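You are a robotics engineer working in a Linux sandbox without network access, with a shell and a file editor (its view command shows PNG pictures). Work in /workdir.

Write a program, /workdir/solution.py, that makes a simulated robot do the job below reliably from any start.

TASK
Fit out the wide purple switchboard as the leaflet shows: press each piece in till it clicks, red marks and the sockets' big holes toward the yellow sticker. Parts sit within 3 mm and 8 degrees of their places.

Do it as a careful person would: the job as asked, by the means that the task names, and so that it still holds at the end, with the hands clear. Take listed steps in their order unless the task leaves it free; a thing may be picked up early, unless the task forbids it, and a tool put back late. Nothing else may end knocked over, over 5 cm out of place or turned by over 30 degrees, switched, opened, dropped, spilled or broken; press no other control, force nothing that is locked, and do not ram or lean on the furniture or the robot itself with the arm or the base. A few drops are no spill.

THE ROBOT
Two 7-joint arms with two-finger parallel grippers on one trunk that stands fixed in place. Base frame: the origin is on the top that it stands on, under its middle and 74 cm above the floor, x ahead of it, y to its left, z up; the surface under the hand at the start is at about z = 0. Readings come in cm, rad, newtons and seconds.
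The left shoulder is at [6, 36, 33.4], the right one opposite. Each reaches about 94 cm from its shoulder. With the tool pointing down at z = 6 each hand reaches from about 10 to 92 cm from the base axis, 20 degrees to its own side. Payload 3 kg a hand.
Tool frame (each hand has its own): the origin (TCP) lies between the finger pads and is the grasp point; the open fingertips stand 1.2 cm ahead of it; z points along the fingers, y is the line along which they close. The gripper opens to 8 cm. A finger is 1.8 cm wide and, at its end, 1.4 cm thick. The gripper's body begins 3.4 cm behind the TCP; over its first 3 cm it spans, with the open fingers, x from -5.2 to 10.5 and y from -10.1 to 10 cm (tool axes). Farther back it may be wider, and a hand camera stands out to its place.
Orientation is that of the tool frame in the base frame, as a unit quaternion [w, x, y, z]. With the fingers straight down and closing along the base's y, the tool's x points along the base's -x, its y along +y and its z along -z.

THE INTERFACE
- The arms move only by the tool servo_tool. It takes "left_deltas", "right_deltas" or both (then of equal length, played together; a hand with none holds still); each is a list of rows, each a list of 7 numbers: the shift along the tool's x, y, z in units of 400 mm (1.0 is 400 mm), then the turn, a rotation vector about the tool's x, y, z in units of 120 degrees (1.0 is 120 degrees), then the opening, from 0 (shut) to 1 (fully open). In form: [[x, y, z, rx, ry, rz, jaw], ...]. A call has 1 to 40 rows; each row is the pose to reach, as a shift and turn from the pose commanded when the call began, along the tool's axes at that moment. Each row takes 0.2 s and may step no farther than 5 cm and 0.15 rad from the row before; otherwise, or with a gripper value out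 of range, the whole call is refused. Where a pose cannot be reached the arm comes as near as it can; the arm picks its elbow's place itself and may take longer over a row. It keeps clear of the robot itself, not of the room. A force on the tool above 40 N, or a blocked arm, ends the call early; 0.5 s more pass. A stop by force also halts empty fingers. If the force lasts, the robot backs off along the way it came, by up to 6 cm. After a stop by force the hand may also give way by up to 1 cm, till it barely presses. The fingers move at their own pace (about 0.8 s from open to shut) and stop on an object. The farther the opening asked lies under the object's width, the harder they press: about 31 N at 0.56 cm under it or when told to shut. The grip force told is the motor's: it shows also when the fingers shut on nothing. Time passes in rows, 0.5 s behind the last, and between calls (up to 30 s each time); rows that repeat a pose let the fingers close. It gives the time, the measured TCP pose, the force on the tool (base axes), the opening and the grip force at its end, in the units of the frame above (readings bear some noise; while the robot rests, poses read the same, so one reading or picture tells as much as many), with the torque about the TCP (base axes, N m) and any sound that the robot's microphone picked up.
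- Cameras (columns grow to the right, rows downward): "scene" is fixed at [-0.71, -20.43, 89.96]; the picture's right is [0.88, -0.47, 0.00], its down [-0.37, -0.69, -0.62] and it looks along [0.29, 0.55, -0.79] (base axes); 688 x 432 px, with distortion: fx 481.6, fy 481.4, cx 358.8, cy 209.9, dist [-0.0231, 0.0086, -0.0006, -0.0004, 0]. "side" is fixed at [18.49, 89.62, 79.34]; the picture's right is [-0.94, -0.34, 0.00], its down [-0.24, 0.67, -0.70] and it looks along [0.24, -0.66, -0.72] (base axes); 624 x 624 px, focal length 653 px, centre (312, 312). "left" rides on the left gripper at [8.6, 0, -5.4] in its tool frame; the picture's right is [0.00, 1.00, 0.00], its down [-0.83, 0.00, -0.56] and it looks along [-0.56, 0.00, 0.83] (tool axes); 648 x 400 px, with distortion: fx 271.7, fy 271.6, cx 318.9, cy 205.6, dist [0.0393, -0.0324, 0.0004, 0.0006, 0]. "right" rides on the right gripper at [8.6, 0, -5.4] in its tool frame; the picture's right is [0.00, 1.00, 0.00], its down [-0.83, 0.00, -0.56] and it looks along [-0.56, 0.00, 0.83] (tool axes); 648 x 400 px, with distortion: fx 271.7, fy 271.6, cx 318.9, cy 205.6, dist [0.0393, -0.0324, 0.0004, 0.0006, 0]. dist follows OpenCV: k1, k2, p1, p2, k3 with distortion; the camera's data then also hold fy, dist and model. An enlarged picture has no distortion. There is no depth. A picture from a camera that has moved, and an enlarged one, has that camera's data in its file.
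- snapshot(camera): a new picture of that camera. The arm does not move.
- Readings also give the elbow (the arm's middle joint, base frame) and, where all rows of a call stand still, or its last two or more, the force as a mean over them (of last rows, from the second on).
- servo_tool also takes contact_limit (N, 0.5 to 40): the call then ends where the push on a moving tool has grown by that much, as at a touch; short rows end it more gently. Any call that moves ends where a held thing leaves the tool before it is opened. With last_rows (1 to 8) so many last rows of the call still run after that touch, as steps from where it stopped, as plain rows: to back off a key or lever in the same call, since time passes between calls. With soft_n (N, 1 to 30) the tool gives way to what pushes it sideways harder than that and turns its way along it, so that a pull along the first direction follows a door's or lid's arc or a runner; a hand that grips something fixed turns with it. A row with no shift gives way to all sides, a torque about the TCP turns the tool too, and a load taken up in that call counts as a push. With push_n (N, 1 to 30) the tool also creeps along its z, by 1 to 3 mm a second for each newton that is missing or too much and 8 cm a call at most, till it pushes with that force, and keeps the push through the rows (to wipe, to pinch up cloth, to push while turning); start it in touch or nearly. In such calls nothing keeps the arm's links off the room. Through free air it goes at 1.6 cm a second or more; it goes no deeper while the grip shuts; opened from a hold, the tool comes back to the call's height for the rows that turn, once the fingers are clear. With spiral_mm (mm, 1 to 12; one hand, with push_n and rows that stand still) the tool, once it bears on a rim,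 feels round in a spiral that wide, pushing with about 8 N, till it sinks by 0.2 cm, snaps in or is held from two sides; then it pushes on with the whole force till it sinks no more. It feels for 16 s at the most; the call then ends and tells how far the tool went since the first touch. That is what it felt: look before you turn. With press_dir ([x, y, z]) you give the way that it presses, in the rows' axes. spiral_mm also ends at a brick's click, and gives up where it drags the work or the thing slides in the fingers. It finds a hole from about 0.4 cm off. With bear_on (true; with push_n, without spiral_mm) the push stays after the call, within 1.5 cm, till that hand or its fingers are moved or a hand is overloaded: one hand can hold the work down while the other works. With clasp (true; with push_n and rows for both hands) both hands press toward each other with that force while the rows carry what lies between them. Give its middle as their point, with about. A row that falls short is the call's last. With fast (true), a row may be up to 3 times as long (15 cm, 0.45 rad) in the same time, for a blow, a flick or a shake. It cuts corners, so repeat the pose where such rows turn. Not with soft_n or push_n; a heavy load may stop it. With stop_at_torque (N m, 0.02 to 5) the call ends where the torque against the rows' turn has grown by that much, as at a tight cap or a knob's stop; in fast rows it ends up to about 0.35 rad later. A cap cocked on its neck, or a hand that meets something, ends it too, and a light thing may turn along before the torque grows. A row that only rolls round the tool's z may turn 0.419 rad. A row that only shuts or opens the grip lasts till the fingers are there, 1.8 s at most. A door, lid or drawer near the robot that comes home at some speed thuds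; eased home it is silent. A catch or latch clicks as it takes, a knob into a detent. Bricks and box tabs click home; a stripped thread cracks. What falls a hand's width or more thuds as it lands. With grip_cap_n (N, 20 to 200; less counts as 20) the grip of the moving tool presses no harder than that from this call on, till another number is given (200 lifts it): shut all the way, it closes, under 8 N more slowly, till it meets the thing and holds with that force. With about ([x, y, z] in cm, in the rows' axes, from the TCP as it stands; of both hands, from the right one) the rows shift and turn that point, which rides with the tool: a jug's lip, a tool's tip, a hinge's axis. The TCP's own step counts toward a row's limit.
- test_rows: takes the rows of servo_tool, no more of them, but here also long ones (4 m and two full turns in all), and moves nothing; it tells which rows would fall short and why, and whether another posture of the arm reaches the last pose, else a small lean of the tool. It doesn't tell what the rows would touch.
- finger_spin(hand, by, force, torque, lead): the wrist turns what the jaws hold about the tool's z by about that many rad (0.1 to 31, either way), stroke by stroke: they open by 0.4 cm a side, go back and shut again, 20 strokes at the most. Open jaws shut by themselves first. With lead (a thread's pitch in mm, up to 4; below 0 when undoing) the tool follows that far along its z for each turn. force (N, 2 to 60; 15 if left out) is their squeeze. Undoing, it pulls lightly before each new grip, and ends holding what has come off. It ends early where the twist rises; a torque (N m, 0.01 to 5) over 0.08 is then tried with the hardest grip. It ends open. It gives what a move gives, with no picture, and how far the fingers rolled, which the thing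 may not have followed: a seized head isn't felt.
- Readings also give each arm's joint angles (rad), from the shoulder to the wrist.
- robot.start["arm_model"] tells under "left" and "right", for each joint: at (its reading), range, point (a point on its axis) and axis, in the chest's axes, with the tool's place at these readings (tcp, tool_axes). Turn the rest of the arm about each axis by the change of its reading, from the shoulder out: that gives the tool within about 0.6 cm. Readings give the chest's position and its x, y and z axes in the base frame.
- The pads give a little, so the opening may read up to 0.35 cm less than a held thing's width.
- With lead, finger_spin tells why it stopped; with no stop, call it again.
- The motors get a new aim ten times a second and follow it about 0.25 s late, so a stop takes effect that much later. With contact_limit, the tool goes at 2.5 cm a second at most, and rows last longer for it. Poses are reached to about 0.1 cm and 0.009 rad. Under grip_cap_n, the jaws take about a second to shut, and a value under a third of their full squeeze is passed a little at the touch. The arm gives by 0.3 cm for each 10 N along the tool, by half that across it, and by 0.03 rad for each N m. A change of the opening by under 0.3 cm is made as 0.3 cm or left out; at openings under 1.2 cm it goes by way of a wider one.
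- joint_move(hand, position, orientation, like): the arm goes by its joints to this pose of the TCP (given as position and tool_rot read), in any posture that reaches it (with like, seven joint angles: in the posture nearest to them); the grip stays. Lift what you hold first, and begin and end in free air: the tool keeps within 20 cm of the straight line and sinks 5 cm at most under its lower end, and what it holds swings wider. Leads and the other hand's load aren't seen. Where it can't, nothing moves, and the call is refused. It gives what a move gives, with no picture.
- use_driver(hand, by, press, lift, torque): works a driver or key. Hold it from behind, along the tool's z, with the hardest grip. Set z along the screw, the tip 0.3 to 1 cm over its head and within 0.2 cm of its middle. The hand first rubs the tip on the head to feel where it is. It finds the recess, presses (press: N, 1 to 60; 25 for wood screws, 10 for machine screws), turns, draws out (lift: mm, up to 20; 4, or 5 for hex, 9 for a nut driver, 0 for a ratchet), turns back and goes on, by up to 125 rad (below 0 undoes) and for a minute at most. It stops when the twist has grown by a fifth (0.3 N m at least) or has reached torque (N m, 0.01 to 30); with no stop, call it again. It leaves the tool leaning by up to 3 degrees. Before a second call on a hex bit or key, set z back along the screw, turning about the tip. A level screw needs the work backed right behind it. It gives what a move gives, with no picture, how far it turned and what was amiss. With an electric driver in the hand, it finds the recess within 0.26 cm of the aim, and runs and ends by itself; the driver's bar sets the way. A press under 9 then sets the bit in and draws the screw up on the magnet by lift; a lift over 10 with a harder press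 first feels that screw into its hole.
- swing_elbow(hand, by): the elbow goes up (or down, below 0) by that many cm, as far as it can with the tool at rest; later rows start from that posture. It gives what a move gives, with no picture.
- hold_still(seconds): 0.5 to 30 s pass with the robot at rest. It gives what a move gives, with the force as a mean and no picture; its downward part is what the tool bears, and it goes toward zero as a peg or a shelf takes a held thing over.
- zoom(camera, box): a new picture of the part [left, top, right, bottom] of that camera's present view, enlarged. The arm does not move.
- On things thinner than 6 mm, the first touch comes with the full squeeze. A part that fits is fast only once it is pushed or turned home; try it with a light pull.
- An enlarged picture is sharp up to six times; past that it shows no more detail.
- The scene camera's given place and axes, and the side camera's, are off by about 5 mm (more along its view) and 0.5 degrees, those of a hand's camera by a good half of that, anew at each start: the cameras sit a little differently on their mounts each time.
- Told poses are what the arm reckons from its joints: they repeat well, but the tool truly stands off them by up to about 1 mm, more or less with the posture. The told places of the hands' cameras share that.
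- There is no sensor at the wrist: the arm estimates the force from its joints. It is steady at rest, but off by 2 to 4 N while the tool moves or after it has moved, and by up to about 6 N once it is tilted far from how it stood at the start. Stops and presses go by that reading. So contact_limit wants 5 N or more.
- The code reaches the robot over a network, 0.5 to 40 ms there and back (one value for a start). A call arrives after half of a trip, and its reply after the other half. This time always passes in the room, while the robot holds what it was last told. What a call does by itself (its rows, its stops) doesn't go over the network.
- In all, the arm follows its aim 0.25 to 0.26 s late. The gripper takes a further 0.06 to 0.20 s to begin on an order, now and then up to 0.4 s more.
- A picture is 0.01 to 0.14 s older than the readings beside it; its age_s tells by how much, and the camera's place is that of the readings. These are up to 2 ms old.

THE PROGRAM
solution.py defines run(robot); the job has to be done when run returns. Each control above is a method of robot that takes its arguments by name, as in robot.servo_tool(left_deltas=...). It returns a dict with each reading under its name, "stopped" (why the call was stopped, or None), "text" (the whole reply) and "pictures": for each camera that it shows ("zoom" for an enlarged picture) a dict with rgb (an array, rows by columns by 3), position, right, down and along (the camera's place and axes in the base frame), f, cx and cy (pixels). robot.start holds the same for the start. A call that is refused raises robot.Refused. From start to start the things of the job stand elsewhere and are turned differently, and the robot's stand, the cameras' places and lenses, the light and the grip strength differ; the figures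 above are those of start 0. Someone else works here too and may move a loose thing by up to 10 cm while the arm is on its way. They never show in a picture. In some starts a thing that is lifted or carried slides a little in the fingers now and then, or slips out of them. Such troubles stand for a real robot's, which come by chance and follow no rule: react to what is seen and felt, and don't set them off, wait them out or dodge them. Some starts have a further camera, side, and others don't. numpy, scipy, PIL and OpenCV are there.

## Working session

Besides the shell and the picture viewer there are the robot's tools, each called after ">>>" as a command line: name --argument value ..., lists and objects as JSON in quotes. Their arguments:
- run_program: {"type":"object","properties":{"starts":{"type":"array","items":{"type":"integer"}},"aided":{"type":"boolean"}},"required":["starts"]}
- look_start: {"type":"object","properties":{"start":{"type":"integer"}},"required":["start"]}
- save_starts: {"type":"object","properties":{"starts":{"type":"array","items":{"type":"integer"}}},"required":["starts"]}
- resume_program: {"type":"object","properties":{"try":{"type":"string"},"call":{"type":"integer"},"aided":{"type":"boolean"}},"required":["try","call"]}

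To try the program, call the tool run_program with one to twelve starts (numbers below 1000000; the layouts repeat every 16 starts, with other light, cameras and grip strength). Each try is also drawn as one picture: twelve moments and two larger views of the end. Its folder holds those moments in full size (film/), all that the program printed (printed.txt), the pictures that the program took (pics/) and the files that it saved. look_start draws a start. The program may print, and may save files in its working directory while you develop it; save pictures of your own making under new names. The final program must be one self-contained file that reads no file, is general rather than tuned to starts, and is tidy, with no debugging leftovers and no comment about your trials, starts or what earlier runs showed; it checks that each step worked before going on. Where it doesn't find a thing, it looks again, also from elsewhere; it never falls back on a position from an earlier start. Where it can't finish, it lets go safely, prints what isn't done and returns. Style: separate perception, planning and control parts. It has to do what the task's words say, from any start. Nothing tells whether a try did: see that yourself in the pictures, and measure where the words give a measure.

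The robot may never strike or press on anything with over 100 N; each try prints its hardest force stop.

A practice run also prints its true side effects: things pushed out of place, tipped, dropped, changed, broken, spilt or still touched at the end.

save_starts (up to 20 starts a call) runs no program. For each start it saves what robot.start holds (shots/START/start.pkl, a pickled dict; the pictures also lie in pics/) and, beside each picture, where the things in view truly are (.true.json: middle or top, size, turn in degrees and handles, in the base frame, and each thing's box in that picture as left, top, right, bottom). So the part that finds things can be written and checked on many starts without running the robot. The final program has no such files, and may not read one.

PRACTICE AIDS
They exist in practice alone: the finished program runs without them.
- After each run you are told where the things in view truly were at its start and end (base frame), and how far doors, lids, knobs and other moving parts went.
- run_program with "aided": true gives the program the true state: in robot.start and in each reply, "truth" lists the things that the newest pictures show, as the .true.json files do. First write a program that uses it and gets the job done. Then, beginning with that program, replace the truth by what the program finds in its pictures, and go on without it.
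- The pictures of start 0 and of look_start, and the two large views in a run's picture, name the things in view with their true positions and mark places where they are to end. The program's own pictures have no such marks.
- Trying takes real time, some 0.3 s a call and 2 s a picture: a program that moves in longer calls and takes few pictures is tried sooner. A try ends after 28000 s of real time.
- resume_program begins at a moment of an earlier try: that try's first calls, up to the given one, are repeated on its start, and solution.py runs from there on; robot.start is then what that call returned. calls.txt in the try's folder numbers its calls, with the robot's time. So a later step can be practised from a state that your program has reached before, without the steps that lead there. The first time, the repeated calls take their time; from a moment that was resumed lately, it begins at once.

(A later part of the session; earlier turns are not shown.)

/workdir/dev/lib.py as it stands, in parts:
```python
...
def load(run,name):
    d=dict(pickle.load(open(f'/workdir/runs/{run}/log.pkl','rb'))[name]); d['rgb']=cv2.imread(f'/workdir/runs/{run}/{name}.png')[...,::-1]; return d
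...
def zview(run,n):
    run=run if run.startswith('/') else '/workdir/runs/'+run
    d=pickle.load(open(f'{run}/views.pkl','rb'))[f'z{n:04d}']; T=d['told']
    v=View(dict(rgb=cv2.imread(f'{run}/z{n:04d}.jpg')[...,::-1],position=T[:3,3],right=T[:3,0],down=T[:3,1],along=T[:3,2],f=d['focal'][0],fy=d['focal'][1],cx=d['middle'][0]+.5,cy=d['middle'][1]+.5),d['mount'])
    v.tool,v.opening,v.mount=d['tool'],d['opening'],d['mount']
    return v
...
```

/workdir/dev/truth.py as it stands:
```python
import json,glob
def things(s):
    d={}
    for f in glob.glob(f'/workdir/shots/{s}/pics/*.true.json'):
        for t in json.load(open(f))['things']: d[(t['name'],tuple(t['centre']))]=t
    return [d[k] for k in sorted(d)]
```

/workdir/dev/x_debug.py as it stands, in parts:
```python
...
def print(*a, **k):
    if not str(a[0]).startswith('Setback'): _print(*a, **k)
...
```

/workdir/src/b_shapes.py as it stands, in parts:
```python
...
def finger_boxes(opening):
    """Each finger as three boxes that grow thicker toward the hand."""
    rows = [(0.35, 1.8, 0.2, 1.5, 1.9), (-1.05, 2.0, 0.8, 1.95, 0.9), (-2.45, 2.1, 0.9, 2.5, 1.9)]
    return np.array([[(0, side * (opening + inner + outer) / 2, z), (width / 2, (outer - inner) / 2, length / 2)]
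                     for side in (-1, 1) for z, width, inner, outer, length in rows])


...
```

```bash
cd /workdir; cat dev/lib.py; grep -n "LEAFLET" src/*.py; sed -n 1,60p runs/039_start62/debug.txt | cut -c1-200
```

```text
import glob,pickle,json,sys,time,os
for _f in sorted(glob.glob('/workdir/src/*.py')): exec(compile(open(_f).read(),_f,'exec'),globals())
np.set_printoptions(precision=3,suppress=True,linewidth=170)
def load(run,name):
    d=dict(pickle.load(open(f'/workdir/runs/{run}/log.pkl','rb'))[name]); d['rgb']=cv2.imread(f'/workdir/runs/{run}/{name}.png')[...,::-1]; return d
def loadpic(path):
    d={k:np.array(v) if isinstance(v,list) else v for k,v in json.load(open(path+'.json')).items()}; d['rgb']=cv2.imread(path+'.png')[...,::-1]; return d
def draw(view,items,path=None,gain=1.):
    im=np.clip(view.rgb[...,::-1]*gain,0,255).astype(np.uint8).copy()
    for it in items:
        o=Outline(it[0],it[1],view,it[2] if len(it)>2 else ())
        if not len(o.points): continue
        off,st=o.measure(.04)
        for u,f,s in zip(o.pixels,off,st):
            cv2.circle(im,(int(round(u[0]*16)),int(round(u[1]*16))),20,(0,255,0) if s>.3 and abs(f)<1 else (0,255,255) if s>.3 else (0,0,255),-1,cv2.LINE_AA,4)
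    if path: cv2.imwrite(path,im)
    return im
def desc(F): return f'{F[:3,3]} yaw {yaw_of(F)/DEG:.2f} tilt {tilt_of(F)/DEG:.2f}'
CAM=CAMERA
from truth import things
NAMES={'blue fuse':FUSE,'clip-in blank':BLANK,'clip-in socket':SOCKET,'clip-in switch':SWITCH,'fan regulator':REGULATOR,'fuse holder':HOLDER,'neon indicator':NEON,'regulator knob':KNOB}
def start_of(s): return pickle.load(open(f'/workdir/shots/{s}/start.pkl','rb'))
def leaflet_at(x,y,yaw): return level((x,y,0),yaw*DEG)@pose(-Y*9.65,rot(0,LEAFLET_SLOPE))
def true_world(s):
    w=World()
    for t in things(s):
        c=t['centre']
        if t['name'] in NAMES: w.loose.append(Part(NAMES[t['name']],level((*c[:2],0),t['yaw']*DEG)))
        elif t['name']=='wide purple switchboard': w.board=level((*c[:2],5),t['yaw']*DEG)
        elif t['name']=='switchboard leaflet': w.leaflets=[leaflet_at(*c[:2],t['yaw']),leaflet_at(c[0],c[1]-60,-90)]
    if not w.leaflets: w.leaflets=[leaflet_at(56.9,9.5,-90),leaflet_at(56.9,-50.5,-90)]
    return w
def survey_views(run,k):
    log=pickle.load(open(f'{run}/log.pkl','rb')); vs=[]
    for i in range(4):
        d=log[f'v{k}_{i}']; T=d['told']
        vs.append(View(dict(rgb=cv2.imread(f'{run}/v{k}_{i}.png')[...,::-1],position=T[:3,3],right=T[:3,0],down=T[:3,1],along=T[:3,2],f=d['focal'][0],fy=d['focal'][1],cx=d['middle'][0]+.5,cy=d['middle'][1]+.5),d['mount']))
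    return vs,[(d['tool'],finger_boxes(d['opening']))]
def zview(run,n):
    run=run if run.startswith('/') else '/workdir/runs/'+run
    d=pickle.load(open(f'{run}/views.pkl','rb'))[f'z{n:04d}']; T=d['told']
    v=View(dict(rgb=cv2.imread(f'{run}/z{n:04d}.jpg')[...,::-1],position=T[:3,3],right=T[:3,0],down=T[:3,1],along=T[:3,2],f=d['focal'][0],fy=d['focal'][1],cx=d['middle'][0]+.5,cy=d['middle'][1]+.5),d['mount'])
    v.tool,v.opening,v.mount=d['tool'],d['opening'],d['mount']
    return v
def big(view,items,box,k,path,gain=1.3):
    x0,y0,x1,y1=box
    im=cv2.resize(np.clip(view.rgb[y0:y1,x0:x1,::-1]*gain,0,255).astype(np.uint8),None,fx=k,fy=k,interpolation=cv2.INTER_CUBIC)
    for (shape,frame),col in zip(items,((0,255,0),(0,0,255),(255,255,0))):
        for u in Outline(shape,frame,view).pixels:
            u=(u-(x0,y0)+.5)*k-.5; cv2.circle(im,(int(round(u[0]*16)),int(round(u[1]*16))),24,col,-1,cv2.LINE_AA,4)
    cv2.imwrite(path,im)
import re
def events(run,what):
    """(call, kind, place, line) for log lines that hold what"""
    kind=place=None; out=[]
    for line in open(f'/workdir/runs/{run}/debug.txt'):
        m=re.search(r'=========== (.*?) (\(.*?\))',line)
        if m: kind=[k for k in KINDS if k.name==m[1]][0]; place=[p for p in PLACES if str(p.point[:2])[:-1] in m[2] and p.kind is kind][0]
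        if what in line: out.append((int(line[1:5]),kind,place,line))
    return out
def logged(line):
    m=re.search(r'\[([-\d. ]+)\] y([-\d.]+) t',line[22:]); return level(np.array(m[1].split(),float),float(m[2])*DEG)
src/b_shapes.py:235:LEAFLET_STEPS = [
src/b_shapes.py:242:PLACES = [place for step in LEAFLET_STEPS for place in step]
src/b_shapes.py:271:LEAFLET_SIZE, LEAFLET_SLOPE = (42.0, 32.8), 54 * DEG
src/b_shapes.py:272:LEAFLET = Shape().rectangle(Y * LEAFLET_SIZE[1] / 2, LEAFLET_SIZE, PALE, step=0.8)
src/b_shapes.py:273:LEAFLET.solid((0, LEAFLET_SIZE[1] / 2, -10), (*LEAFLET_SIZE, 20))
src/c_world.py:54:        things = [(leaflet, LEAFLET.boxes) for leaflet in self.leaflets]
src/e_find.py:228:    fits, shifts, lean = [], grid(span(12, 0.8), span(8, 0.8), [0]), pose(turn=rot(0, LEAFLET_SLOPE))
src/e_find.py:231:        fits += [refine(LEAFLET, frame, views, (3, 3, 0.01, 0.003, 0.003, 0.1), (1.5, 1, 0.8), screens, slack=0.4)
src/e_find.py:232:                 for frame in sweep(LEAFLET, frames, shifts, views, 0.8, screens, keep=1)]
src/g_plan.py:17:            large.append((pose(X * max(carry(leaflet, Y * LEAFLET_SIZE[1])[0] for leaflet in world.leaflets)), WALL))
src/i_job.py:413:        for step in LEAFLET_STEPS:
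[   1 t   2.0 r    2]       servo l 7  [47.97 30.83 42.01] F [ 0.5  1.  -0.6] o 8.0   q [ 0.07 -0.43  0.05  2.29  0.02  1.29  0.1 ]
[   2 t   2.0 r    3] calibrate left True [-0.32 -0.27 -0.07] (0.3s)
[   3 t   4.4 r    4]       servo r 8  [47.72 -8.68 41.96] F [ 1.  -0.6  1.4] o 8.0   q [ 0.48 -0.2   0.09  2.06  0.02  1.27  0.56]
[   4 t   4.4 r    5] calibrate right True [-0.48  0.24 -0.43] (0.3s)
[   5 t   7.4 r    7]       joint l 0  [45.39 41.75 72.9 ] F [-1.4  1.3 -1.2] o 8.0   q [ 0.85 -0.2  -0.86  1.1   0.01  2.2  -0.01]
[   6 t   9.2 r    9]       joint r 0  [36.07 -6.   42.63] F [1.5 1.  1.9] o 8.0   q [-0.15 -0.16  0.71  1.94  0.4   1.84  0.53]
[  11 t  12.8 r   16]       joint r 0  [ 46.23 -42.18  71.98] F [-0.4  1.   0.7] o 8.0   q [ 0.94 -0.17 -0.97  1.09  0.03  2.2  -0.02]
[  12 t  15.3 r   19]       joint l 0  [36.04 42.05 42.68] F [ 0.7 -0.8  1.3] o 8.0   q [-0.16 -0.39  0.02  2.2  -0.08  1.92 -0.15]
[  16 t  15.3 r   24] board_near [31.53  9.76  4.62] y90.0 t0.1 sup 0.30 n 166 (0.3s)
[  16 t  15.3 r   24] board_near [31.52  9.61  4.77] y-90.0 t0.5 sup 0.97 n 503 (0.3s)
[  16 t  15.3 r   25] board_near [31.16 22.66  4.88] y89.8 t0.4 sup 0.20 n 102 (0.3s)
[  16 t  15.3 r   25] board_near [31.59 23.97  4.86] y-90.4 t0.2 sup 0.38 n 197 (0.3s)
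[  16 t  15.3 r   25] board_near [30.52  9.56  4.96] y90.3 t0.4 sup 0.24 n 125 (0.3s)
[  16 t  15.3 r   26] board_near [31.5   9.36  4.63] y-89.9 t0.2 sup 0.97 n 500 (0.2s)
[  16 t  15.3 r   63] survey [31.52  9.61  5.  ] y-90.0 t0.0
      blank [43.12 22.74 -0.  ] y2.7 t0.0 1.00
      fuse holder [ 41.67 -10.75  -0.  ] y3.6 t0.0 1.00
      socket [ 17.16 -12.29  -0.  ] y-68.9 t0.0 1.00
      regulator [ 27.81 -19.64  -0.  ] y143.9 t0.0 1.00
      switch [31.28 34.18 -0.  ] y-178.2 t0.0 1.00
      switch [24.07 36.75 -0.  ] y72.3 t0.0 1.00
      neon indicator [ 41.81 -21.61  -0.  ] y72.0 t0.0 0.99
      switch [39.39 29.46 -0.  ] y-107.0 t0.0 0.98
      switch [57.1  38.04 -0.  ] y-105.3 t0.0 0.98
      socket [ 34.04 -10.31  -0.  ] y75.5 t0.0 0.97
      knob [ 24.21 -11.96  -0.  ] y13.3 t0.0 0.97
      switch [17.92 27.99 -0.  ] y45.2 t0.0 0.89
      fuse [14.8  -0.22  0.  ] y-20.9 t0.0 0.89
      leaflets [array([47.37, -1.19]), array([ 48.78, -55.2 ])] (18.6s)
[  16 t  15.3 r   63] next_transfer =========== socket (-5.1, 3, -1.25) left from [ 17.16 -12.29  -0.  ] y-68.9 t0.0 cost 2.6 grasp 0.0 w 5.6 p0 r0 o0.0 sh0.0 direct (0.2s)
[  17 t  35.0 r   75]       joint r 0  [ 47.05 -42.5   71.04] F [-0.6 -0.8  1.8] o 8.0   q [ 1.07 -0.18 -1.1   1.1   0.02  2.2  -0.02]
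[  18 t  38.1 r   78]       joint l 0  [ 17.16 -12.3   14.  ] F [-1.6 -1.4  1.6] o 8.0   q [ 1.31  0.17  0.03  2.42 -0.01  0.55 -1.43]
[  19 t  38.1 r   79] review socket [ 17.11 -12.4    0.  ] y-68.7 t0.0 (0.3s)
[  20 t  39.4 r   80]       servo l 1  [ 17.14 -12.3   14.  ] F [-1.2 -1.1  1.5] o 6.8   q [ 1.31  0.17  0.03  2.42 -0.01  0.55 -1.43]
[  21 t  43.9 r   83]       servo l 20 {'contact_limit': 12} [ 17.13 -12.4    4.8 ] F [-3.   1.1 -1. ] o 6.8   q [ 1.3   0.41  0.04  2.39 -0.04  0.34 -1.4 ]
[  22 t  46.4 r   85]       servo l 10 {'contact_limit': 12} [ 17.16 -12.41   1.91] F [-0.1  1.4  1.2] o 6.8   q [ 1.31  0.5   0.02  2.36 -0.05  0.28 -1.38]
[  23 t  47.7 r   86]       servo l 1  [ 17.17 -12.44   1.81] F [0.5 1.8 1. ] o 0.0   q [ 1.31  0.5   0.02  2.36 -0.06  0.28 -1.38]
[  24 t  49.0 r   87]       servo l 1  [ 17.17 -12.44   1.8 ] F [0.5 1.8 1. ] o 6.74   q [ 1.31  0.5   0.02  2.36 -0.06  0.28 -1.38]
[  24 t  49.0 r   87] !!!!!! SETBACK the fingers did not close on the socket
[  25 t  51.0 r   89]       servo l 7  [ 17.08 -12.29  14.11] F [-1.4 -0.5 -0.6] o 6.74   q [ 1.3   0.17  0.04  2.42 -0.02  0.56 -1.41]
[  26 t  52.6 r   90]       joint l 0  [28.12 -8.02 42.7 ] F [-3.1  2.4 -0.3] o 6.74   q [ 0.81 -0.35  0.42  2.27 -0.48  1.03 -1.71]
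[  27 t  53.7 r   91]       servo l 1  [28.11 -8.04 42.69] F [-2.8  2.3 -0.8] o 7.94   q [ 0.81 -0.35  0.42  2.27 -0.49  1.03 -1.7 ]
[  32 t  56.7 r   97]       joint l 0  [36.25 40.04 42.63] F [-1.  -1.2  2.7] o 7.94   q [-0.12 -0.39  0.02  2.2  -0.05  1.93 -0.1 ]
[  36 t  56.7 r  103] board_near [30.36  9.57  5.09] y90.0 t0.2 sup 0.30 n 192 (0.3s)
[  36 t  56.7 r  104] board_near [31.44  9.65  4.85] y-89.9 t0.4 sup 0.99 n 589 (0.3s)
[  36 t  56.7 r  105] board_near [30.44 24.    5.  ] y90.2 t0.1 sup 0.19 n 121 (0.3s)
[  36 t  56.7 r  106] board_near [31.52 23.99  4.95] y-90.5 t0.2 sup 0.35 n 207 (0.3s)
[  36 t  56.7 r  107] board_near [30.51  8.83  5.34] y90.1 t0.3 sup 0.22 n 116 (0.3s)
[  36 t  56.7 r  108] board_near [31.5   9.39  4.65] y-90.0 t0.1 sup 0.98 n 507 (0.3s)
[  36 t  56.7 r  197] find_leads 0.91[ 15. -20.   1.] 0.88[ 15. -20.   1.] 0.59[ 14. -20.   1.] 0.42[ 19. -46.   1.] (16.6s)
[  36 t  56.7 r  217] find_leads 0.63[ 15. -19.   1.] 0.63[ 15. -19.   1.] 0.63[ 15. -19.   1.] 0.35[34. -5.  6.] (13.6s)
[  37 t  89.2 r  235]       joint l 0  [ 18.7  -19.57  15.13] F [-0.4 -2.9  1.9] o 7.94   q [0.89 0.46 0.33 1.98 0.49 1.01 0.89]
[  38 t  90.4 r  237]       servo l 3  [ 18.71 -19.55  15.1 ] F [-0.7 -2.9  1.6] o 7.94   q [0.89 0.46 0.33 1.98 0.48 1.01 0.89]
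[  40 t  91.9 r  239]       servo l 5  [ 22.78 -11.58  15.08] F [-0.6 -2.6  3.3] o 7.94   q [0.79 0.32 0.3  2.17 0.5  1.02 0.74]
[  42 t  93.9 r  242]       servo l 7  [ 22.66 -27.55  15.16] F [-1.9 -0.3  1.4] o 7.94   q [0.93 0.7  0.31 1.58 0.39 1.15 0.98]
[  44 t  95.9 r  245]       servo l 7  [ 10.82 -19.57  15.06] F [-1.  -1.9  0.9] o 7.94   q [0.94 0.41 0.42 2.09 0.54 0.9  0.95]
[  45 t  95.9 r  254] part_astray socket near [ 14.68 -19.54   1.45] views 4: [ 14.37 -19.71   0.  ] y-71.0 t0.0 score 1.00 sup 1.00 (7.4s)
[  45 t  95.9 r  254] search missing [] (47.9s)
[  45 t  95.9 r  255] next_transfer =========== socket (-5.1, 3, -1.25) left from [ 34.04 -10.31  -0.  ] y75.5 t0.0 cost 3.6 grasp 0.0 w 5.4 p0 r0 o0.0 sh0.0 direct (0.8s)
[  46 t 107.0 r  262]       joint l 0  [ 34.09 -10.28  14.  ] F [-0.7  0.6 -0.2] o 7.94   q [ 0.85  0.28  0.17  2.25 -0.08  0.61 -0.74]
```

```bash
cd /workdir; grep -H "leaflets \[" runs/*/debug.txt | sed -E 's/runs\///; s/\/debug.txt: *leaflets//; s/array//g; s/ \([0-9.]+s\)//' | awk '{print}' | tail -110 | cut -c1-100
```

```text
021_start0 [([52.26, 24.8 ]), ([ 53.75, -39.86])]
021_start12 [([47.41,  9.18]), ([ 49. , -57.6])]
021_start14 [([47.28,  9.13]), ([ 48.85, -56.  ])]
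021_start2 [([52.71, 34.51]), ([ 53.8 , -30.52])]
021_start2 [([52.9 , 34.56]), ([ 54.25, -30.47])]
021_start4 [([47.27,  9.45]), ([ 48.85, -56.  ])]
021_start4 [([47.26, 10.72]), ([ 48.87, -65.11])]
021_start4 [([47.22,  9.15]), ([ 48.71, -53.6 ])]
021_start4 [([47.29,  9.5 ]), ([ 48.82, -50.4 ])]
021_start4 [([47.21,  9.28]), ([ 48.75, -56.  ])]
021_start5 [([50.64, 19.2 ]), ([ 54.05, -44.95])]
021_start5 [([50.72, 19.1 ]), ([ 54.15, -45.11])]
022_start0 [([52.28, 24.8 ]), ([ 53.74, -39.85])]
022_start0 [([52.26, 24.93]), ([ 53.77, -39.66])]
022_start0 [([52.42, 24.75]), ([ 54.18, -40.01])]
022_start1 [([45.31,  5.64]), ([ 48.72, -54.4 ])]
022_start2 [([52.71, 34.49]), ([ 53.8 , -30.55])]
022_start3 [([52.37, 14.43]), ([ 53.87, -50.36])]
022_start5 [([50.63, 19.19]), ([ 54.01, -44.97])]
022_start5 [([50.55, 19.14]), ([ 53.85, -45.  ])]
022_start7 [([52.35, 14.53]), ([ 53.88, -57.6 ])]
023_start0 [([52.28, 24.79]), ([ 53.74, -39.85])]
023_start0 [([52.28, 24.87]), ([ 53.75, -37.79])]
023_start0 [([52.22, 24.81]), ([ 53.8 , -39.78])]
023_start0 [([52.29, 24.77]), ([ 53.77, -40.83])]
023_start0 [([52.26, 24.83]), ([ 53.71, -40.85])]
023_start10 [([52.45, 24.73]), ([ 53.98, -37.8 ])]
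023_start2 [([52.69, 34.49]), ([ 53.78, -30.55])]
023_start4 [([47.27,  9.43]), ([ 48.85, -49.6 ])]
023_start4 [([47.27,  7.97]), ([ 48.87, -57.6 ])]
023_start4 [([47.2 ,  9.16]), ([ 48.73, -53.6 ])]
023_start4 [([47.22,  9.28]), ([ 48.76, -49.6 ])]
023_start4 [([47.21,  9.28]), ([ 48.73, -56.  ])]
023_start4 [([47.33,  8.99]), ([ 49.22, -55.9 ])]
023_start5 [([50.64, 19.18]), ([ 54.05, -44.99])]
023_start5 [([50.65, 19.12]), ([ 54.04, -44.93])]
023_start5 [([50.54, 19.07]), ([ 53.83, -49.6 ])]
023_start5 [([50.56, 19.19]), ([ 53.95, -60.  ])]
023_start6 [([52.4 , 24.84]), ([ 53.99, -39.82])]
023_start6 [([52.33, 25.04]), ([ 53.95, -39.56])]
023_start8 [([52.37, 14.49]), ([ 53.76, -50.2 ])]
023_start9 [([51.74,  5.7 ]), ([ 53.89, -60.  ])]
023_start9 [([51.73,  5.76]), ([ 53.91, -55.2 ])]
023_start9 [([51.64,  5.64]), ([ 53.81, -55.35])]
023_start9 [([51.77,  5.73]), ([ 53.89, -63.2 ])]
023_start9 [([51.68,  5.7 ]), ([ 53.89, -58.4 ])]
023_start9 [([51.79,  5.64]), ([ 53.88, -60.  ])]
023_start9 [([51.8 ,  5.74]), ([ 53.9, -55.2])]
023_start9 [([51.67,  5.61]), ([ 53.9, -54.4])]
023_start9 [([51.72,  5.66]), ([ 53.91, -58.4 ])]
023_start9 [([51.76,  5.74]), ([ 53.87, -61.6 ])]
023_start9 [([51.73, -1.24]), ([ 53.91, -52.8 ])]
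024_start4 [([47.25,  9.45]), ([ 48.83, -56.  ])]
024_start7 [([52.37, 14.46]), ([ 53.93, -50.31])]
024_start9 [([51.75,  5.72]), ([ 53.85, -60.  ])]
025_start4 [([47.24,  9.46]), ([ 48.83, -56.  ])]
025_start9 [([51.74,  5.71]), ([ 53.87, -60.8 ])]
026_start12 [([47.36,  9.26]), ([ 48.96, -52.8 ])]
026_start12 [([47.39,  9.29]), ([ 48.94, -54.4 ])]
026_start12 [([47.29,  9.08]), ([ 48.72, -49.6 ])]
026_start12 [([47.4 , 10.36]), ([ 48.99, -60.  ])]
026_start15 [([51.71, 14.92]), ([ 53.95, -60.  ])]
026_start2 [([52.72, 34.52]), ([ 53.79, -30.53])]
026_start2 [([52.72, 34.66]), ([ 53.94, -30.53])]
026_start2 [([52.71, 34.49]), ([ 53.91, -30.58])]
026_start2 [([52.73, 34.48]), ([ 53.82, -30.52])]
026_start2 [([52.69, 34.71]), ([ 53.89, -30.56])]
026_start2 [([52.73, 34.45]), ([ 53.93, -30.63])]
026_start5 [([50.63, 19.19]), ([ 54.03, -44.96])]
026_start5 [([50.73, 19.08]), ([ 54.17, -45.09])]
026_start5 [([50.53, 19.03]), ([ 53.89, -48.8 ])]
026_start5 [([50.68, 19.17]), ([ 54.06, -59.2 ])]
027_start2 [([52.7 , 34.51]), ([ 53.79, -30.52])]
027_start4 [([47.25,  9.43]), ([ 48.84, -56.  ])]
027_start5 [([50.64, 19.19]), ([ 54.03, -44.97])]
027_start9 [([51.72,  5.7 ]), ([ 53.84, -60.  ])]
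028_start0 [([52.21, 24.78]), ([ 53.71, -39.89])]
028_start12 [([47.35,  9.24]), ([ 48.88, -57.6 ])]
028_start6 [([52.44, 24.87]), ([ 54.  , -39.82])]
028_start7 [([52.29, 14.52]), ([ 53.88, -57.6 ])]
029_start1 [([45.29,  5.65]), ([ 48.71, -55.2 ])]
029_start10 [([52.54, 24.65]), ([ 54.08, -37.73])]
029_start11 [([51.82, 11.88]), ([ 53.75, -59.2 ])]
029_start13 [([45.41, 13.9 ]), ([ 48.99, -56.8 ])]
029_start3 [([52.45, 14.46]), ([ 53.89, -50.36])]
029_start8 [([52.39, 14.48]), ([ 53.74, -50.2 ])]
031_start43 [([51.93, 11.72]), ([ 54.17, -60.  ])]
031_start45 [([45.48, 13.84]), ([ 48.84, -48.8 ])]
035_start1 [([45.27,  5.66]), ([ 48.7, -54.4])]
035_start10 [([52.5 , 24.66]), ([ 54.09, -37.56])]
035_start13 [([45.43, 13.9 ]), ([ 48.98, -56.8 ])]
035_start8 [([52.39, 14.48]), ([ 53.74, -50.21])]
036_start1 [([45.28,  5.65]), ([ 48.71, -55.2 ])]
036_start20 [([47.21,  9.28]), ([ 48.62, -56.  ])]
036_start23 [([52.5 , 14.48]), ([ 53.87, -50.4 ])]
036_start8 [([52.38, 14.48]), ([ 53.75, -50.21])]
038_start48 [([52.46, 24.75]), ([ 53.99, -40.1 ])]
038_start52 [([47.49,  9.23]), ([ 48.9, -56. ])]
039_start60 [([ 48.8, -56. ])]
039_start61 [([45.27, 13.99]), ([ 48.63, -55.2 ])]
039_start62 [([47.37, -1.19]), ([ 48.78, -55.2 ])]
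039_start63 [([51.81, 15.09]), ([ 53.95, -50.19])]
039_start64 [([52.34, 24.65]), ([ 53.61, -39.88])]
039_start65 [([45.31,  5.54]), ([ 48.82, -56.8 ])]
039_start66 [([52.58, 34.29]), ([ 53.83, -30.83])]
039_start67 [([52.36, 14.49]), ([ 53.79, -57.6 ])]
039_start68 [([47.3 ,  9.41]), ([ 48.94, -54.72])]
039_start69 [([50.7 , 19.28]), ([ 54.07, -48.8 ])]
039_start70 [([52.34, 24.74]), ([ 53.86, -39.98])]
039_start71 [([52.36, 14.36]), ([ 53.69, -58.4 ])]
```

```bash
cd /workdir; cat src/d_edges.py; sed -n 1,110p src/b_shapes.py; sed -n 265,327p src/b_shapes.py
```

```text
# ======================================================================================================
# Perception: fitting a shape's edges to pictures
# ======================================================================================================

class View:
    """A picture and the camera that took it; mount corrects the told camera pose in its own frame."""

    def __init__(self, picture, mount=np.eye(4)):
        self.rgb = picture["rgb"].astype(np.float32)
        self.size = np.array(self.rgb.shape[1::-1])
        left, _, right = np.linalg.svd(np.array([picture["right"], picture["down"], picture["along"]]).T)
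        self.told = pose(picture["position"], left @ right)
        self.focal = np.array([picture["f"], picture.get("fy", picture["f"])], float)
        self.middle = np.array([picture["cx"], picture["cy"]]) - 0.5
        self.lens = picture.get("dist")
        self.remount(mount)

    def remount(self, mount):
        self.frame = self.told @ mount
        self.eye = self.frame[:3, 3]

    def depth(self, points):
        return (points - self.eye) @ self.frame[:3, 2]

    def project(self, points):
        local = (points - self.eye) @ self.frame[:3, :3]
        flat = local[..., :2] / np.maximum(local[..., 2:], 1e-3)
        if self.lens is not None:
            k1, k2, p1, p2, k3 = self.lens
            x, y = flat[..., 0], flat[..., 1]
            r = np.minimum(x * x + y * y, 2.5)
            bend = np.stack([2 * p1 * x * y + p2 * (r + 2 * x * x), p1 * (r + 2 * y * y) + 2 * p2 * x * y], -1)
            flat = flat * (1 + r * (k1 + r * (k2 + r * k3)))[..., None] + bend
        return flat * self.focal + self.middle

    def shows(self, points, border=3):
        pixels = self.project(points)
        return ((pixels >= border) & (pixels <= self.size - 1 - border)).all(-1) & (self.depth(points) > 1)

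    def at(self, pixels, image=None):
        """Interpolated values at pixels of shape (rows, columns, 2)."""
        image = self.rgb if image is None else image
        return cv2.remap(image, pixels.astype(np.float32), None, cv2.INTER_LINEAR, borderMode=cv2.BORDER_REPLICATE)

    def colour(self, points):
        return self.at(self.project(np.atleast_2d(points))[None])[0]

    def slopes(self, blur):
        """Colour gradients along columns and rows, scaled to the relative step of a sharp edge."""
        smooth = cv2.GaussianBlur(self.rgb, (0, 0), blur)
        scale = 2.5 * np.hypot(blur, 0.8) / (smooth.mean(2, keepdims=True) + 20)
        return [cv2.Sobel(smooth, cv2.CV_32F, *order, scale=1 / 8) * scale for order in ((1, 0), (0, 1))]


def hidden(points, eye, frame, boxes, grow):
    """Which of the points lie behind which of the boxes that ride on frame, as seen from eye."""
    back = inverse(frame)
    start, rays = carry(back, eye), carry(back, points) - carry(back, eye)
    rays = np.where(abs(rays) < 1e-9, 1e-9, rays)[:, None]
    ends = [(boxes[:, 0] + side * (boxes[:, 1] + grow) - start) / rays for side in (-1, 1)]
    enter, leave = np.minimum(*ends).max(-1), np.maximum(*ends).min(-1)
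    return (enter < leave) & (enter < 1) & (leave > 0)


class Outline:
    """The samples of a shape's edges that one view can see, in the shape's frame."""

    def __init__(self, shape, frame, view, screens=()):
        eye = carry(inverse(frame), view.eye)
        point, along, one, other, tint = (shape.edges[:, 3 * i:3 * i + 3] for i in range(5))
        radius, printed, weight, owner = shape.edges[:, 15:].T
        out = unit(np.cross(along, point - eye))
        out *= np.where((out * np.where(printed[:, None], one, one + other)).sum(1) < 0, -1, 1)[:, None]
        point = point + radius[:, None] * out
        rim = ((out * one).sum(1) >= 0) & ((out * other).sum(1) >= 0)
        keep = np.where(printed, ((eye - point) * other).sum(1) > 0, rim)
        if len(shape.boxes):
            behind = hidden(point, eye, np.eye(4), shape.boxes, -0.06)
            keep &= ~(behind & (owner[:, None] != np.arange(len(shape.boxes)))).any(1)
        for screen_frame, boxes in screens:
            keep &= ~hidden(carry(frame, point), view.eye, screen_frame, boxes, 0.08).any(1)
        self.view, self.all = view, weight[keep].sum()
        keep &= view.shows(carry(frame, point))
        self.points, self.tint, self.weight = point[keep], tint[keep], weight[keep]
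        world = carry(frame, self.points)
        self.pixels = view.project(world)
        self.tangent = unit(view.project(carry(frame, self.points + 0.01 * along[keep])) - self.pixels)
        outward = view.project(carry(frame, self.points + 0.01 * out[keep])) - self.pixels
        self.normal = self.tangent[:, ::-1] * (1, -1)
        self.normal *= np.sign((self.normal * outward).sum(1))[:, None]
        self.scale = view.focal[0] / view.depth(world)

    def strength(self, step):
        """0 to 1 for colour steps (samples on the last axis but one) taken outward across the edge."""
        size = np.linalg.norm(step, axis=-1)
        return size / (size + 0.15) * np.where((step * self.tint).sum(-1) <= 0, 1, 0.35)

    def measure(self, reach):
        """Offsets in pixels to the likeliest edge within reach (cm) of each sample, and their strengths."""
        width = np.maximum(reach * self.scale, 1.5)
        steps = span(np.ceil(width.max()) + 3, 0.5)
        lines = self.pixels + steps[:, None, None] * self.normal
        profile = np.mean([self.view.at(lines + side * self.tangent) for side in range(-2, 3)], axis=0)
        slope = gaussian_filter1d(profile, 1.6, axis=0, order=1) * 2
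        size = np.linalg.norm(slope, axis=-1)
        strength = self.strength(slope * 3 / (profile.mean(-1, keepdims=True) + 20))
        peaks = (size >= np.roll(size, 1, 0)) & (size > np.roll(size, -1, 0)) & (abs(steps[:, None]) <= width)
        best = (peaks * strength ** 2 * np.exp(-0.5 * (steps[:, None] / width) ** 2)).argmax(0)
        index = np.arange(len(best))
        before, here, after = size[best - 1, index], size[best, index], size[(best + 1) % len(steps), index]
        offset = steps[best] + 0.25 * (before - after) / np.minimum(before - 2 * here + after, -1e-6)
        found = peaks[best, index]
        return offset * found, strength[best, index] * found


@dataclass
class Fit:
    frame: np.ndarray
    support: float      # share of the visible edges that the pictures confirm
    seen: float         # number of samples that they confirm
    spread: np.ndarray  # covariance of shift and turn


def displaced(frame, change, axes):
    """The frame shifted by change[:3] and turned about its origin by change[3:], both along axes."""
    return pose(frame[:3, 3] + axes @ change[:3], turned(axes @ change[3:]) @ frame[:3, :3])


def refine(shape, frame, views, doubt, reaches, screens=(), axes=np.eye(3), prior=None, slack=0.025):
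    """Draws the shape onto the edges near it. doubt is how far shift and turn may leave the prior,
    and slack how far an edge may lie off and still count."""
    prior = frame if prior is None else prior
    stiffness = np.diag(1 / np.square(doubt))
    fit = Fit(frame, 0.0, 0.0, np.linalg.inv(stiffness))
    for reach in reaches:
        outlines = [outline for outline in (Outline(shape, frame, view, screens) for view in views)
                    if len(outline.points)]
        if not outlines:
            return fit
        rows, offsets, strengths, weights, scales = [], [], [], [], []
        for outline in outlines:
            nudged = [outline.view.project(carry(displaced(frame, 1e-4 * e, axes), outline.points)) for e in np.eye(6)]
            rows.append(((np.array(nudged) - outline.pixels) * outline.normal).sum(-1).T / 1e-4)
            offset, strength = outline.measure(reach)
            offsets.append(offset), strengths.append(strength)
            weights.append(outline.weight), scales.append(outline.scale)
        rows, offset, strength, weight, scale = map(np.concatenate, (rows, offsets, strengths, weights, scales))
        noise = np.hypot(0.9, slack * scale) / 3
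        drift = np.r_[axes.T @ (frame[:3, 3] - prior[:3, 3]), axes.T @ rotvec(frame[:3, :3] @ prior[:3, :3].T)]
        change = np.zeros(6)
        for share in (1, 0.5, 0.3, 0.2, 0.2):
            miss = offset - rows @ change
            trust = weight * strength ** 2 / (1 + (miss / np.maximum(share * reach * scale, noise)) ** 2) ** 2
            normal = rows.T * (0.25 * trust / noise ** 2)
            spread = np.linalg.inv(normal @ rows + stiffness)
            change = spread @ (normal @ offset - stiffness @ drift)
        frame = displaced(frame, change, axes)
        agrees = weight * np.clip(2 * strength - 0.3, 0, 1) * (abs(offset - rows @ change) < 3 * noise)
        fit = Fit(frame, agrees.sum() / weight.sum(), agrees.sum(), spread)
    return fit


def sweep(shape, frames, shifts, views, step, screens=(), keep=4):
    """The best few of the poses made by moving each of the frames by each of the shifts, step apart."""
    slopes = [view.slopes(np.clip(0.5 * step * view.focal[0] / max(view.depth(frames[0][:3, 3]), 5), 1, 8))
              for view in views]
    ranked = []
    for frame in frames:
        total, count = np.zeros(len(shifts)), 1e-6
        for view, (by_column, by_row) in zip(views, slopes):
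            outline = Outline(shape, frame, view, screens)
            if len(outline.points):
                pixels = view.project(carry(frame, outline.points) + shifts[:, None])
                du, dv = view.at(pixels, by_column), view.at(pixels, by_row)
                across = du * outline.normal[:, :1] + dv * outline.normal[:, 1:]
                aligned = (across ** 2).sum(-1) / ((du ** 2 + dv ** 2).sum(-1) + 1e-9)
                inside = ((pixels >= 0) & (pixels < view.size)).all(-1)
                total += (outline.strength(across) * aligned ** 2 * inside) @ outline.weight
                count += outline.weight.sum()
        ranked += [(total[i] / max(count, 15), shifts[i], frame) for i in np.argsort(-total)[:12]]
    best = []
    for _, shift, frame in sorted(ranked, key=lambda entry: -entry[0]):
        frame = pose(shift) @ frame
        if not any(alike(frame, other, 2.1 * step, 12 * DEG) for other in best):
            best.append(frame)
        if len(best) == keep:
            break
    return best


# ======================================================================================================
# The shapes of the things
# ======================================================================================================

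# A tint weighs red, green and blue so that a surface scores higher than what usually lies around it.
PALE = np.array([-0.2, 1.0, -0.1])
DARK = np.array([-0.3, -0.4, -0.3])
RED = np.array([1.0, -1.0, 0.0])
BLUE = np.array([-1.0, 0.0, 1.0])
PURPLE = np.array([0.3, -1.0, 0.8])
YELLOW = np.array([0.5, 0.5, -1.0])


class Shape:
    """A rigid thing as boxes, which hide and block, and as samples along the edges that a picture shows."""

    def __init__(self):
        self.boxes = np.zeros((0, 2, 3))
        self.edges = np.zeros((0, 19))

    def edge(self, point, along, faces, tint, radius=0.0, printed=False, weight=1.0):
        """One sample: faces are the normals of the two faces that meet there, radius is their rounding."""
        row = np.r_[point, along, faces[0], faces[1], tint, radius, printed, weight, len(self.boxes)]
        self.edges = np.vstack([self.edges, row])

    def line(self, start, end, faces, tint, step=0.25, **kind):
        start, end = np.asarray(start, float), np.asarray(end, float)
        count = max(2, int(np.linalg.norm(end - start) / step))
        for share in (np.arange(count) + 0.5) / count:
            self.edge(start + share * (end - start), unit(end - start), faces, tint, **kind)
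        return self

    def solid(self, centre, size):
        self.boxes = np.concatenate([self.boxes, [[centre, np.divide(size, 2)]]])
        return self

    def add(self, other, shift):
        edges = other.edges.copy()
        edges[:, :3] += shift
        edges[:, -1] += len(self.boxes)
        self.edges = np.vstack([self.edges, edges])
        self.boxes = np.concatenate([self.boxes, other.boxes + [shift, (0, 0, 0)]])
        return self

    def only(self, keep):
        """The same thing with some of its edges."""
        shape = Shape()
        shape.boxes, shape.edges = self.boxes, self.edges[keep]
        return shape

    def box(self, size, bottom, top, tint, radius=0.1, **kind):
        centre = Z * (bottom + top) / 2
        core = np.array([size[0], size[1], top - bottom]) / 2 - radius
        for axis, s, t in itertools.product(range(3), (-1, 1), (-1, 1)):
            along, one, other = np.roll(np.eye(3), -axis, axis=0)
            middle = centre + core * (s * one + t * other)
            if core[axis] > 0.25:
                reach = (core[axis] - 0.05) * along
                self.line(middle - reach, middle + reach, (s * one, t * other), tint, radius=radius, **kind)
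        return self.solid(centre, (size[0], size[1], top - bottom))

    def cylinder(self, radius, bottom, top, tint, rounding):
        rims = [(top - rounding, Z, rounding)] + [(0, -Z, 0)] * (bottom == 0)
        for (height, face, bevel), angle in itertools.product(rims, np.arange(0, 2 * np.pi, 0.18 / radius)):
            out, along = rot(2, angle).T[:2]
            self.edge((radius - bevel) * out + height * Z, along, (out, face), tint, bevel)
        for s, t in itertools.product((-1, 1), (-1, 1)):
            self.line(Z * (bottom + 0.1), Z * (top - 0.25), (s * X, t * Y), tint, step=0.15, radius=radius)
        return self.solid(Z * (bottom + top) / 2, (1.7 * radius, 1.7 * radius, top - bottom))

    def rectangle(self, centre, size, tint, hole=False, **kind):
        """A mark of this tint on a top face, or a hole in a face of this tint."""
        half = np.array([size[0], size[1], 0]) / 2
        for out in (X, Y, -X, -Y):
            along = np.cross(Z, out)
            middle, reach = centre + half * out, 0.85 * half * along
            self.line(middle - reach, middle + reach, (-out if hole else out, Z), tint, printed=not hole, **kind)
        return self

    def bore(self, centre, radius):
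        for angle in np.arange(8) * np.pi / 4:
            out, along = rot(2, angle).T[:2]
            self.edge(centre + radius * out, along, (out, Z), DARK, printed=True, weight=0.5)
        return self


PLATE = 0.35
NARROW, SQUARE = (2.7, 5.8), (5.6, 5.4)


def plated(size, top, body_tint=PALE):
    body = (2.2, 3.6) if size == NARROW else (3.8, 3.8)
    return Shape().box(body, 0, top - PLATE, body_tint).box(size, top - PLATE, top, PALE)


def socket_shape():
    shape = plated(SQUARE, 1.6).bore(np.array([0, 1.14, 1.6]), 0.28)
    for side, (x, y, radius) in itertools.product((-1, 1), ((0.86, -0.33, 0.22), (0.9, -1.18, 0.2), (2.37, 0, 0.18))):
        shape.bore(np.array([side * x, y, 1.6]), radius)
    return shape


def regulator_shape():
    shape = plated(SQUARE, 2.75, DARK).rectangle(np.array([0, 2.09, 2.76]), (0.84, 0.84), RED, step=0.15)
    return shape.cylinder(0.3, 2.75, 3.95, YELLOW, 0.1)


def holder_shape():
    return plated(NARROW, 1.7).rectangle(Z * 1.7, (1.27, 2.67), PALE, hole=True)
        part = place.kind.shape
        shape.add(part.only(abs(part.edges[:, 2] - place.kind.top) < 0.11), place.point)
    return shape


# The leaflet leans back; its frame has the origin in the middle of its foot line and y up the sheet.
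LEAFLET_SIZE, LEAFLET_SLOPE = (42.0, 32.8), 54 * DEG
LEAFLET = Shape().rectangle(Y * LEAFLET_SIZE[1] / 2, LEAFLET_SIZE, PALE, step=0.8)
LEAFLET.solid((0, LEAFLET_SIZE[1] / 2, -10), (*LEAFLET_SIZE, 20))

# The hand, in the tool's frame.
TIP, FULL_OPENING, CAMERA_SLANT = 1.3, 8.0, 34.23 * DEG
PAD_HALF, PAD_BACK, PAD_FRONT = 0.837, -0.508, 1.055
CAMERA = pose((8.62, 0, -5.42), rot(1, -CAMERA_SLANT) @ rot(2, np.pi / 2))


def pad_shape(opening):
    """Those edges of the fingers' black pads that the hand's camera sees."""
    shape, half, back, front = Shape(), PAD_HALF, PAD_BACK, PAD_FRONT
    for side in (-1, 1):
        seam, heel, near, far = side * (opening / 2 + np.array([0.973, 0.827, 0.25, 0.65]))
        shape.line((half, seam, -0.4), (half, seam, 0.7), (side * Y, X), DARK, step=0.06, printed=True)
        shape.line((-0.7, heel, back), (0.7, heel, back), (side * Y, -Z), DARK, step=0.1, printed=True)
        shape.line((half, near, front), (half, far, front), (Z, X), DARK, step=0.04, printed=True)
        shape.line((-half, near, back), (-half, far, back), (-X, -Z), DARK, step=0.04, printed=True)
    return shape


def finger_boxes(opening):
    """Each finger as three boxes that grow thicker toward the hand."""
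    rows = [(0.35, 1.8, 0.2, 1.5, 1.9), (-1.05, 2.0, 0.8, 1.95, 0.9), (-2.45, 2.1, 0.9, 2.5, 1.9)]
    return np.array([[(0, side * (opening + inner + outer) / 2, z), (width / 2, (outer - inner) / 2, length / 2)]
                     for side in (-1, 1) for z, width, inner, outer, length in rows])


HAND_BOXES = (Shape().solid((0, 0, -5), (4.2, 20.4, 3.2)).solid((0, 0, -8.6), (6.4, 20.8, 4.4))
              .solid((8.8, 0, -6.9), (3.6, 3.4, 4.4)).solid((5, 0, -9.5), (8, 3.6, 3))
              .solid((-3.9, 0, -5.9), (2.7, 3.4, 4.2)).boxes)


def hand_boxes(opening):
    return np.concatenate([HAND_BOXES, finger_boxes(opening)])


# The arm stretched upward from its shoulder: the three spans between its joints, and balls that cover its links
# (link, x, y, z, radius). Link 0 is the foot. Round the foot and the wrist the robot keeps more room than they take.
UPPER_ARM, FOREARM, WRIST = np.array([[8.25, 0, 31.6], [-8.25, 0, 38.4], [-8.8, 0, 20.7]])
ARM_BALLS = np.array([
    (0, 0, 0, -30, 7.8), (0, 0, 0, -23.4, 8.9), (0, -8, 0, -29, 8.5),
    (1, 0, -8, 0, 5.8), (1, 0, -3, 0, 5.8), (1, 0, -2, -7, 5.8), (1, 0, 0, -12, 5.8), (1, 0, 0, -17, 5.8),
    (2, 0, 3, 0, 5.8), (2, 0, 8, 0, 5.8), (2, 0, 2, 7, 5.8), (2, 0, 0, 12, 5.8), (2, 0, 0, 17, 5.8),
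    (3, 0, 0, 21.6, 5.8), (3, 2, 1, 26, 5.5), (3, 8.2, 6, 31.6, 6.3), (3, 8.2, 2, 31.6, 6.3),
    (4, 8.2, -2, 31.6, 6.3), (4, 8.2, -6, 31.6, 6.3), (4, 0, 0, 41.1, 5.8), (4, 2, -1, 37, 5.5),
    (5, 0, 0, 47, 5.8), (5, 0, 4.5, 52, 5), (5, 0, 8, 57, 3.7), (5, 0, 9, 62, 3.7),
    (5, 0, 5, 70, 5.6), (5, 0, 8, 70, 5.2),
    (6, 0, 0, 70, 8), (6, -8.8, 0, 66, 5.2), (6, -8.8, 0, 71, 5), (7, -8.8, 0, 77, 4.8)])
FOOT = Shape().solid((-3, 0, -21), (20, 14, 25)).boxes

# What stands fixed round the work: the top, the camera's mast, and the sides of the cell.
FIXTURES = (Shape().solid((0, 0, -10), (400, 400, 20)).solid((0, 0, 2), (9, 9, 4)).solid((0, 0, 6), (5, 5, 6))
            .solid((-2.5, 0, 9.7), (19, 5.5, 2)).solid((-4.5, 0, 25), (11, 5, 30)).solid((-12, 0, 70), (16, 5, 60))
            .solid((-15, -10, 92), (36, 28, 10)).solid((0, -110, 50), (400, 100, 200))
            .solid((0, 145, 50), (400, 100, 200)).solid((-80, 0, 50), (100, 400, 200)).boxes)
```

```bash
cd /workdir/dev; export OMP_NUM_THREADS=1; cat > lf.py <<'EOF'
from lib import *
def sights_of(run):
    V=pickle.load(open(f'/workdir/runs/{run}/views.pkl','rb')); ns=sorted(int(k[1:]) for k in V)
    out=[]; i=0
    while i+3<len(ns):
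        q=ns[i:i+4]
        if q[3]-q[0]==3 and V[f'z{q[0]:04d}']['tool'][2,3]>38 and np.allclose(V[f'z{q[0]:04d}']['told'][:3,3],V[f'z{q[3]:04d}']['told'][:3,3],atol=.1):
            out.append(q); i+=4
        else: i+=1
    return out
def sight(run,q):
    vs=[zview(run,n) for n in q]; return vs,(vs[0].tool,finger_boxes(vs[0].opening))
if __name__=='__main__':
    rows=[]
    for run in sys.argv[1:]:
        row=[]
        for q in sights_of(run)[:2]:
            vs,f=sight(run,q)
            ims=[cv2.resize(v.rgb[...,::-1].astype(np.uint8),None,fx=.5,fy=.5,interpolation=cv2.INTER_AREA) for v in vs]
            row.append(np.vstack([np.hstack([ims[0],ims[2]]),np.hstack([ims[1],ims[3]])]))
        rows.append(np.hstack(row[::-1]))
    im=np.vstack(rows); print(im.shape); cv2.imwrite('lf.png',im)
EOF
python3 lf.py 039_start60 039_start62
```

```text
(796, 1296, 3)
```

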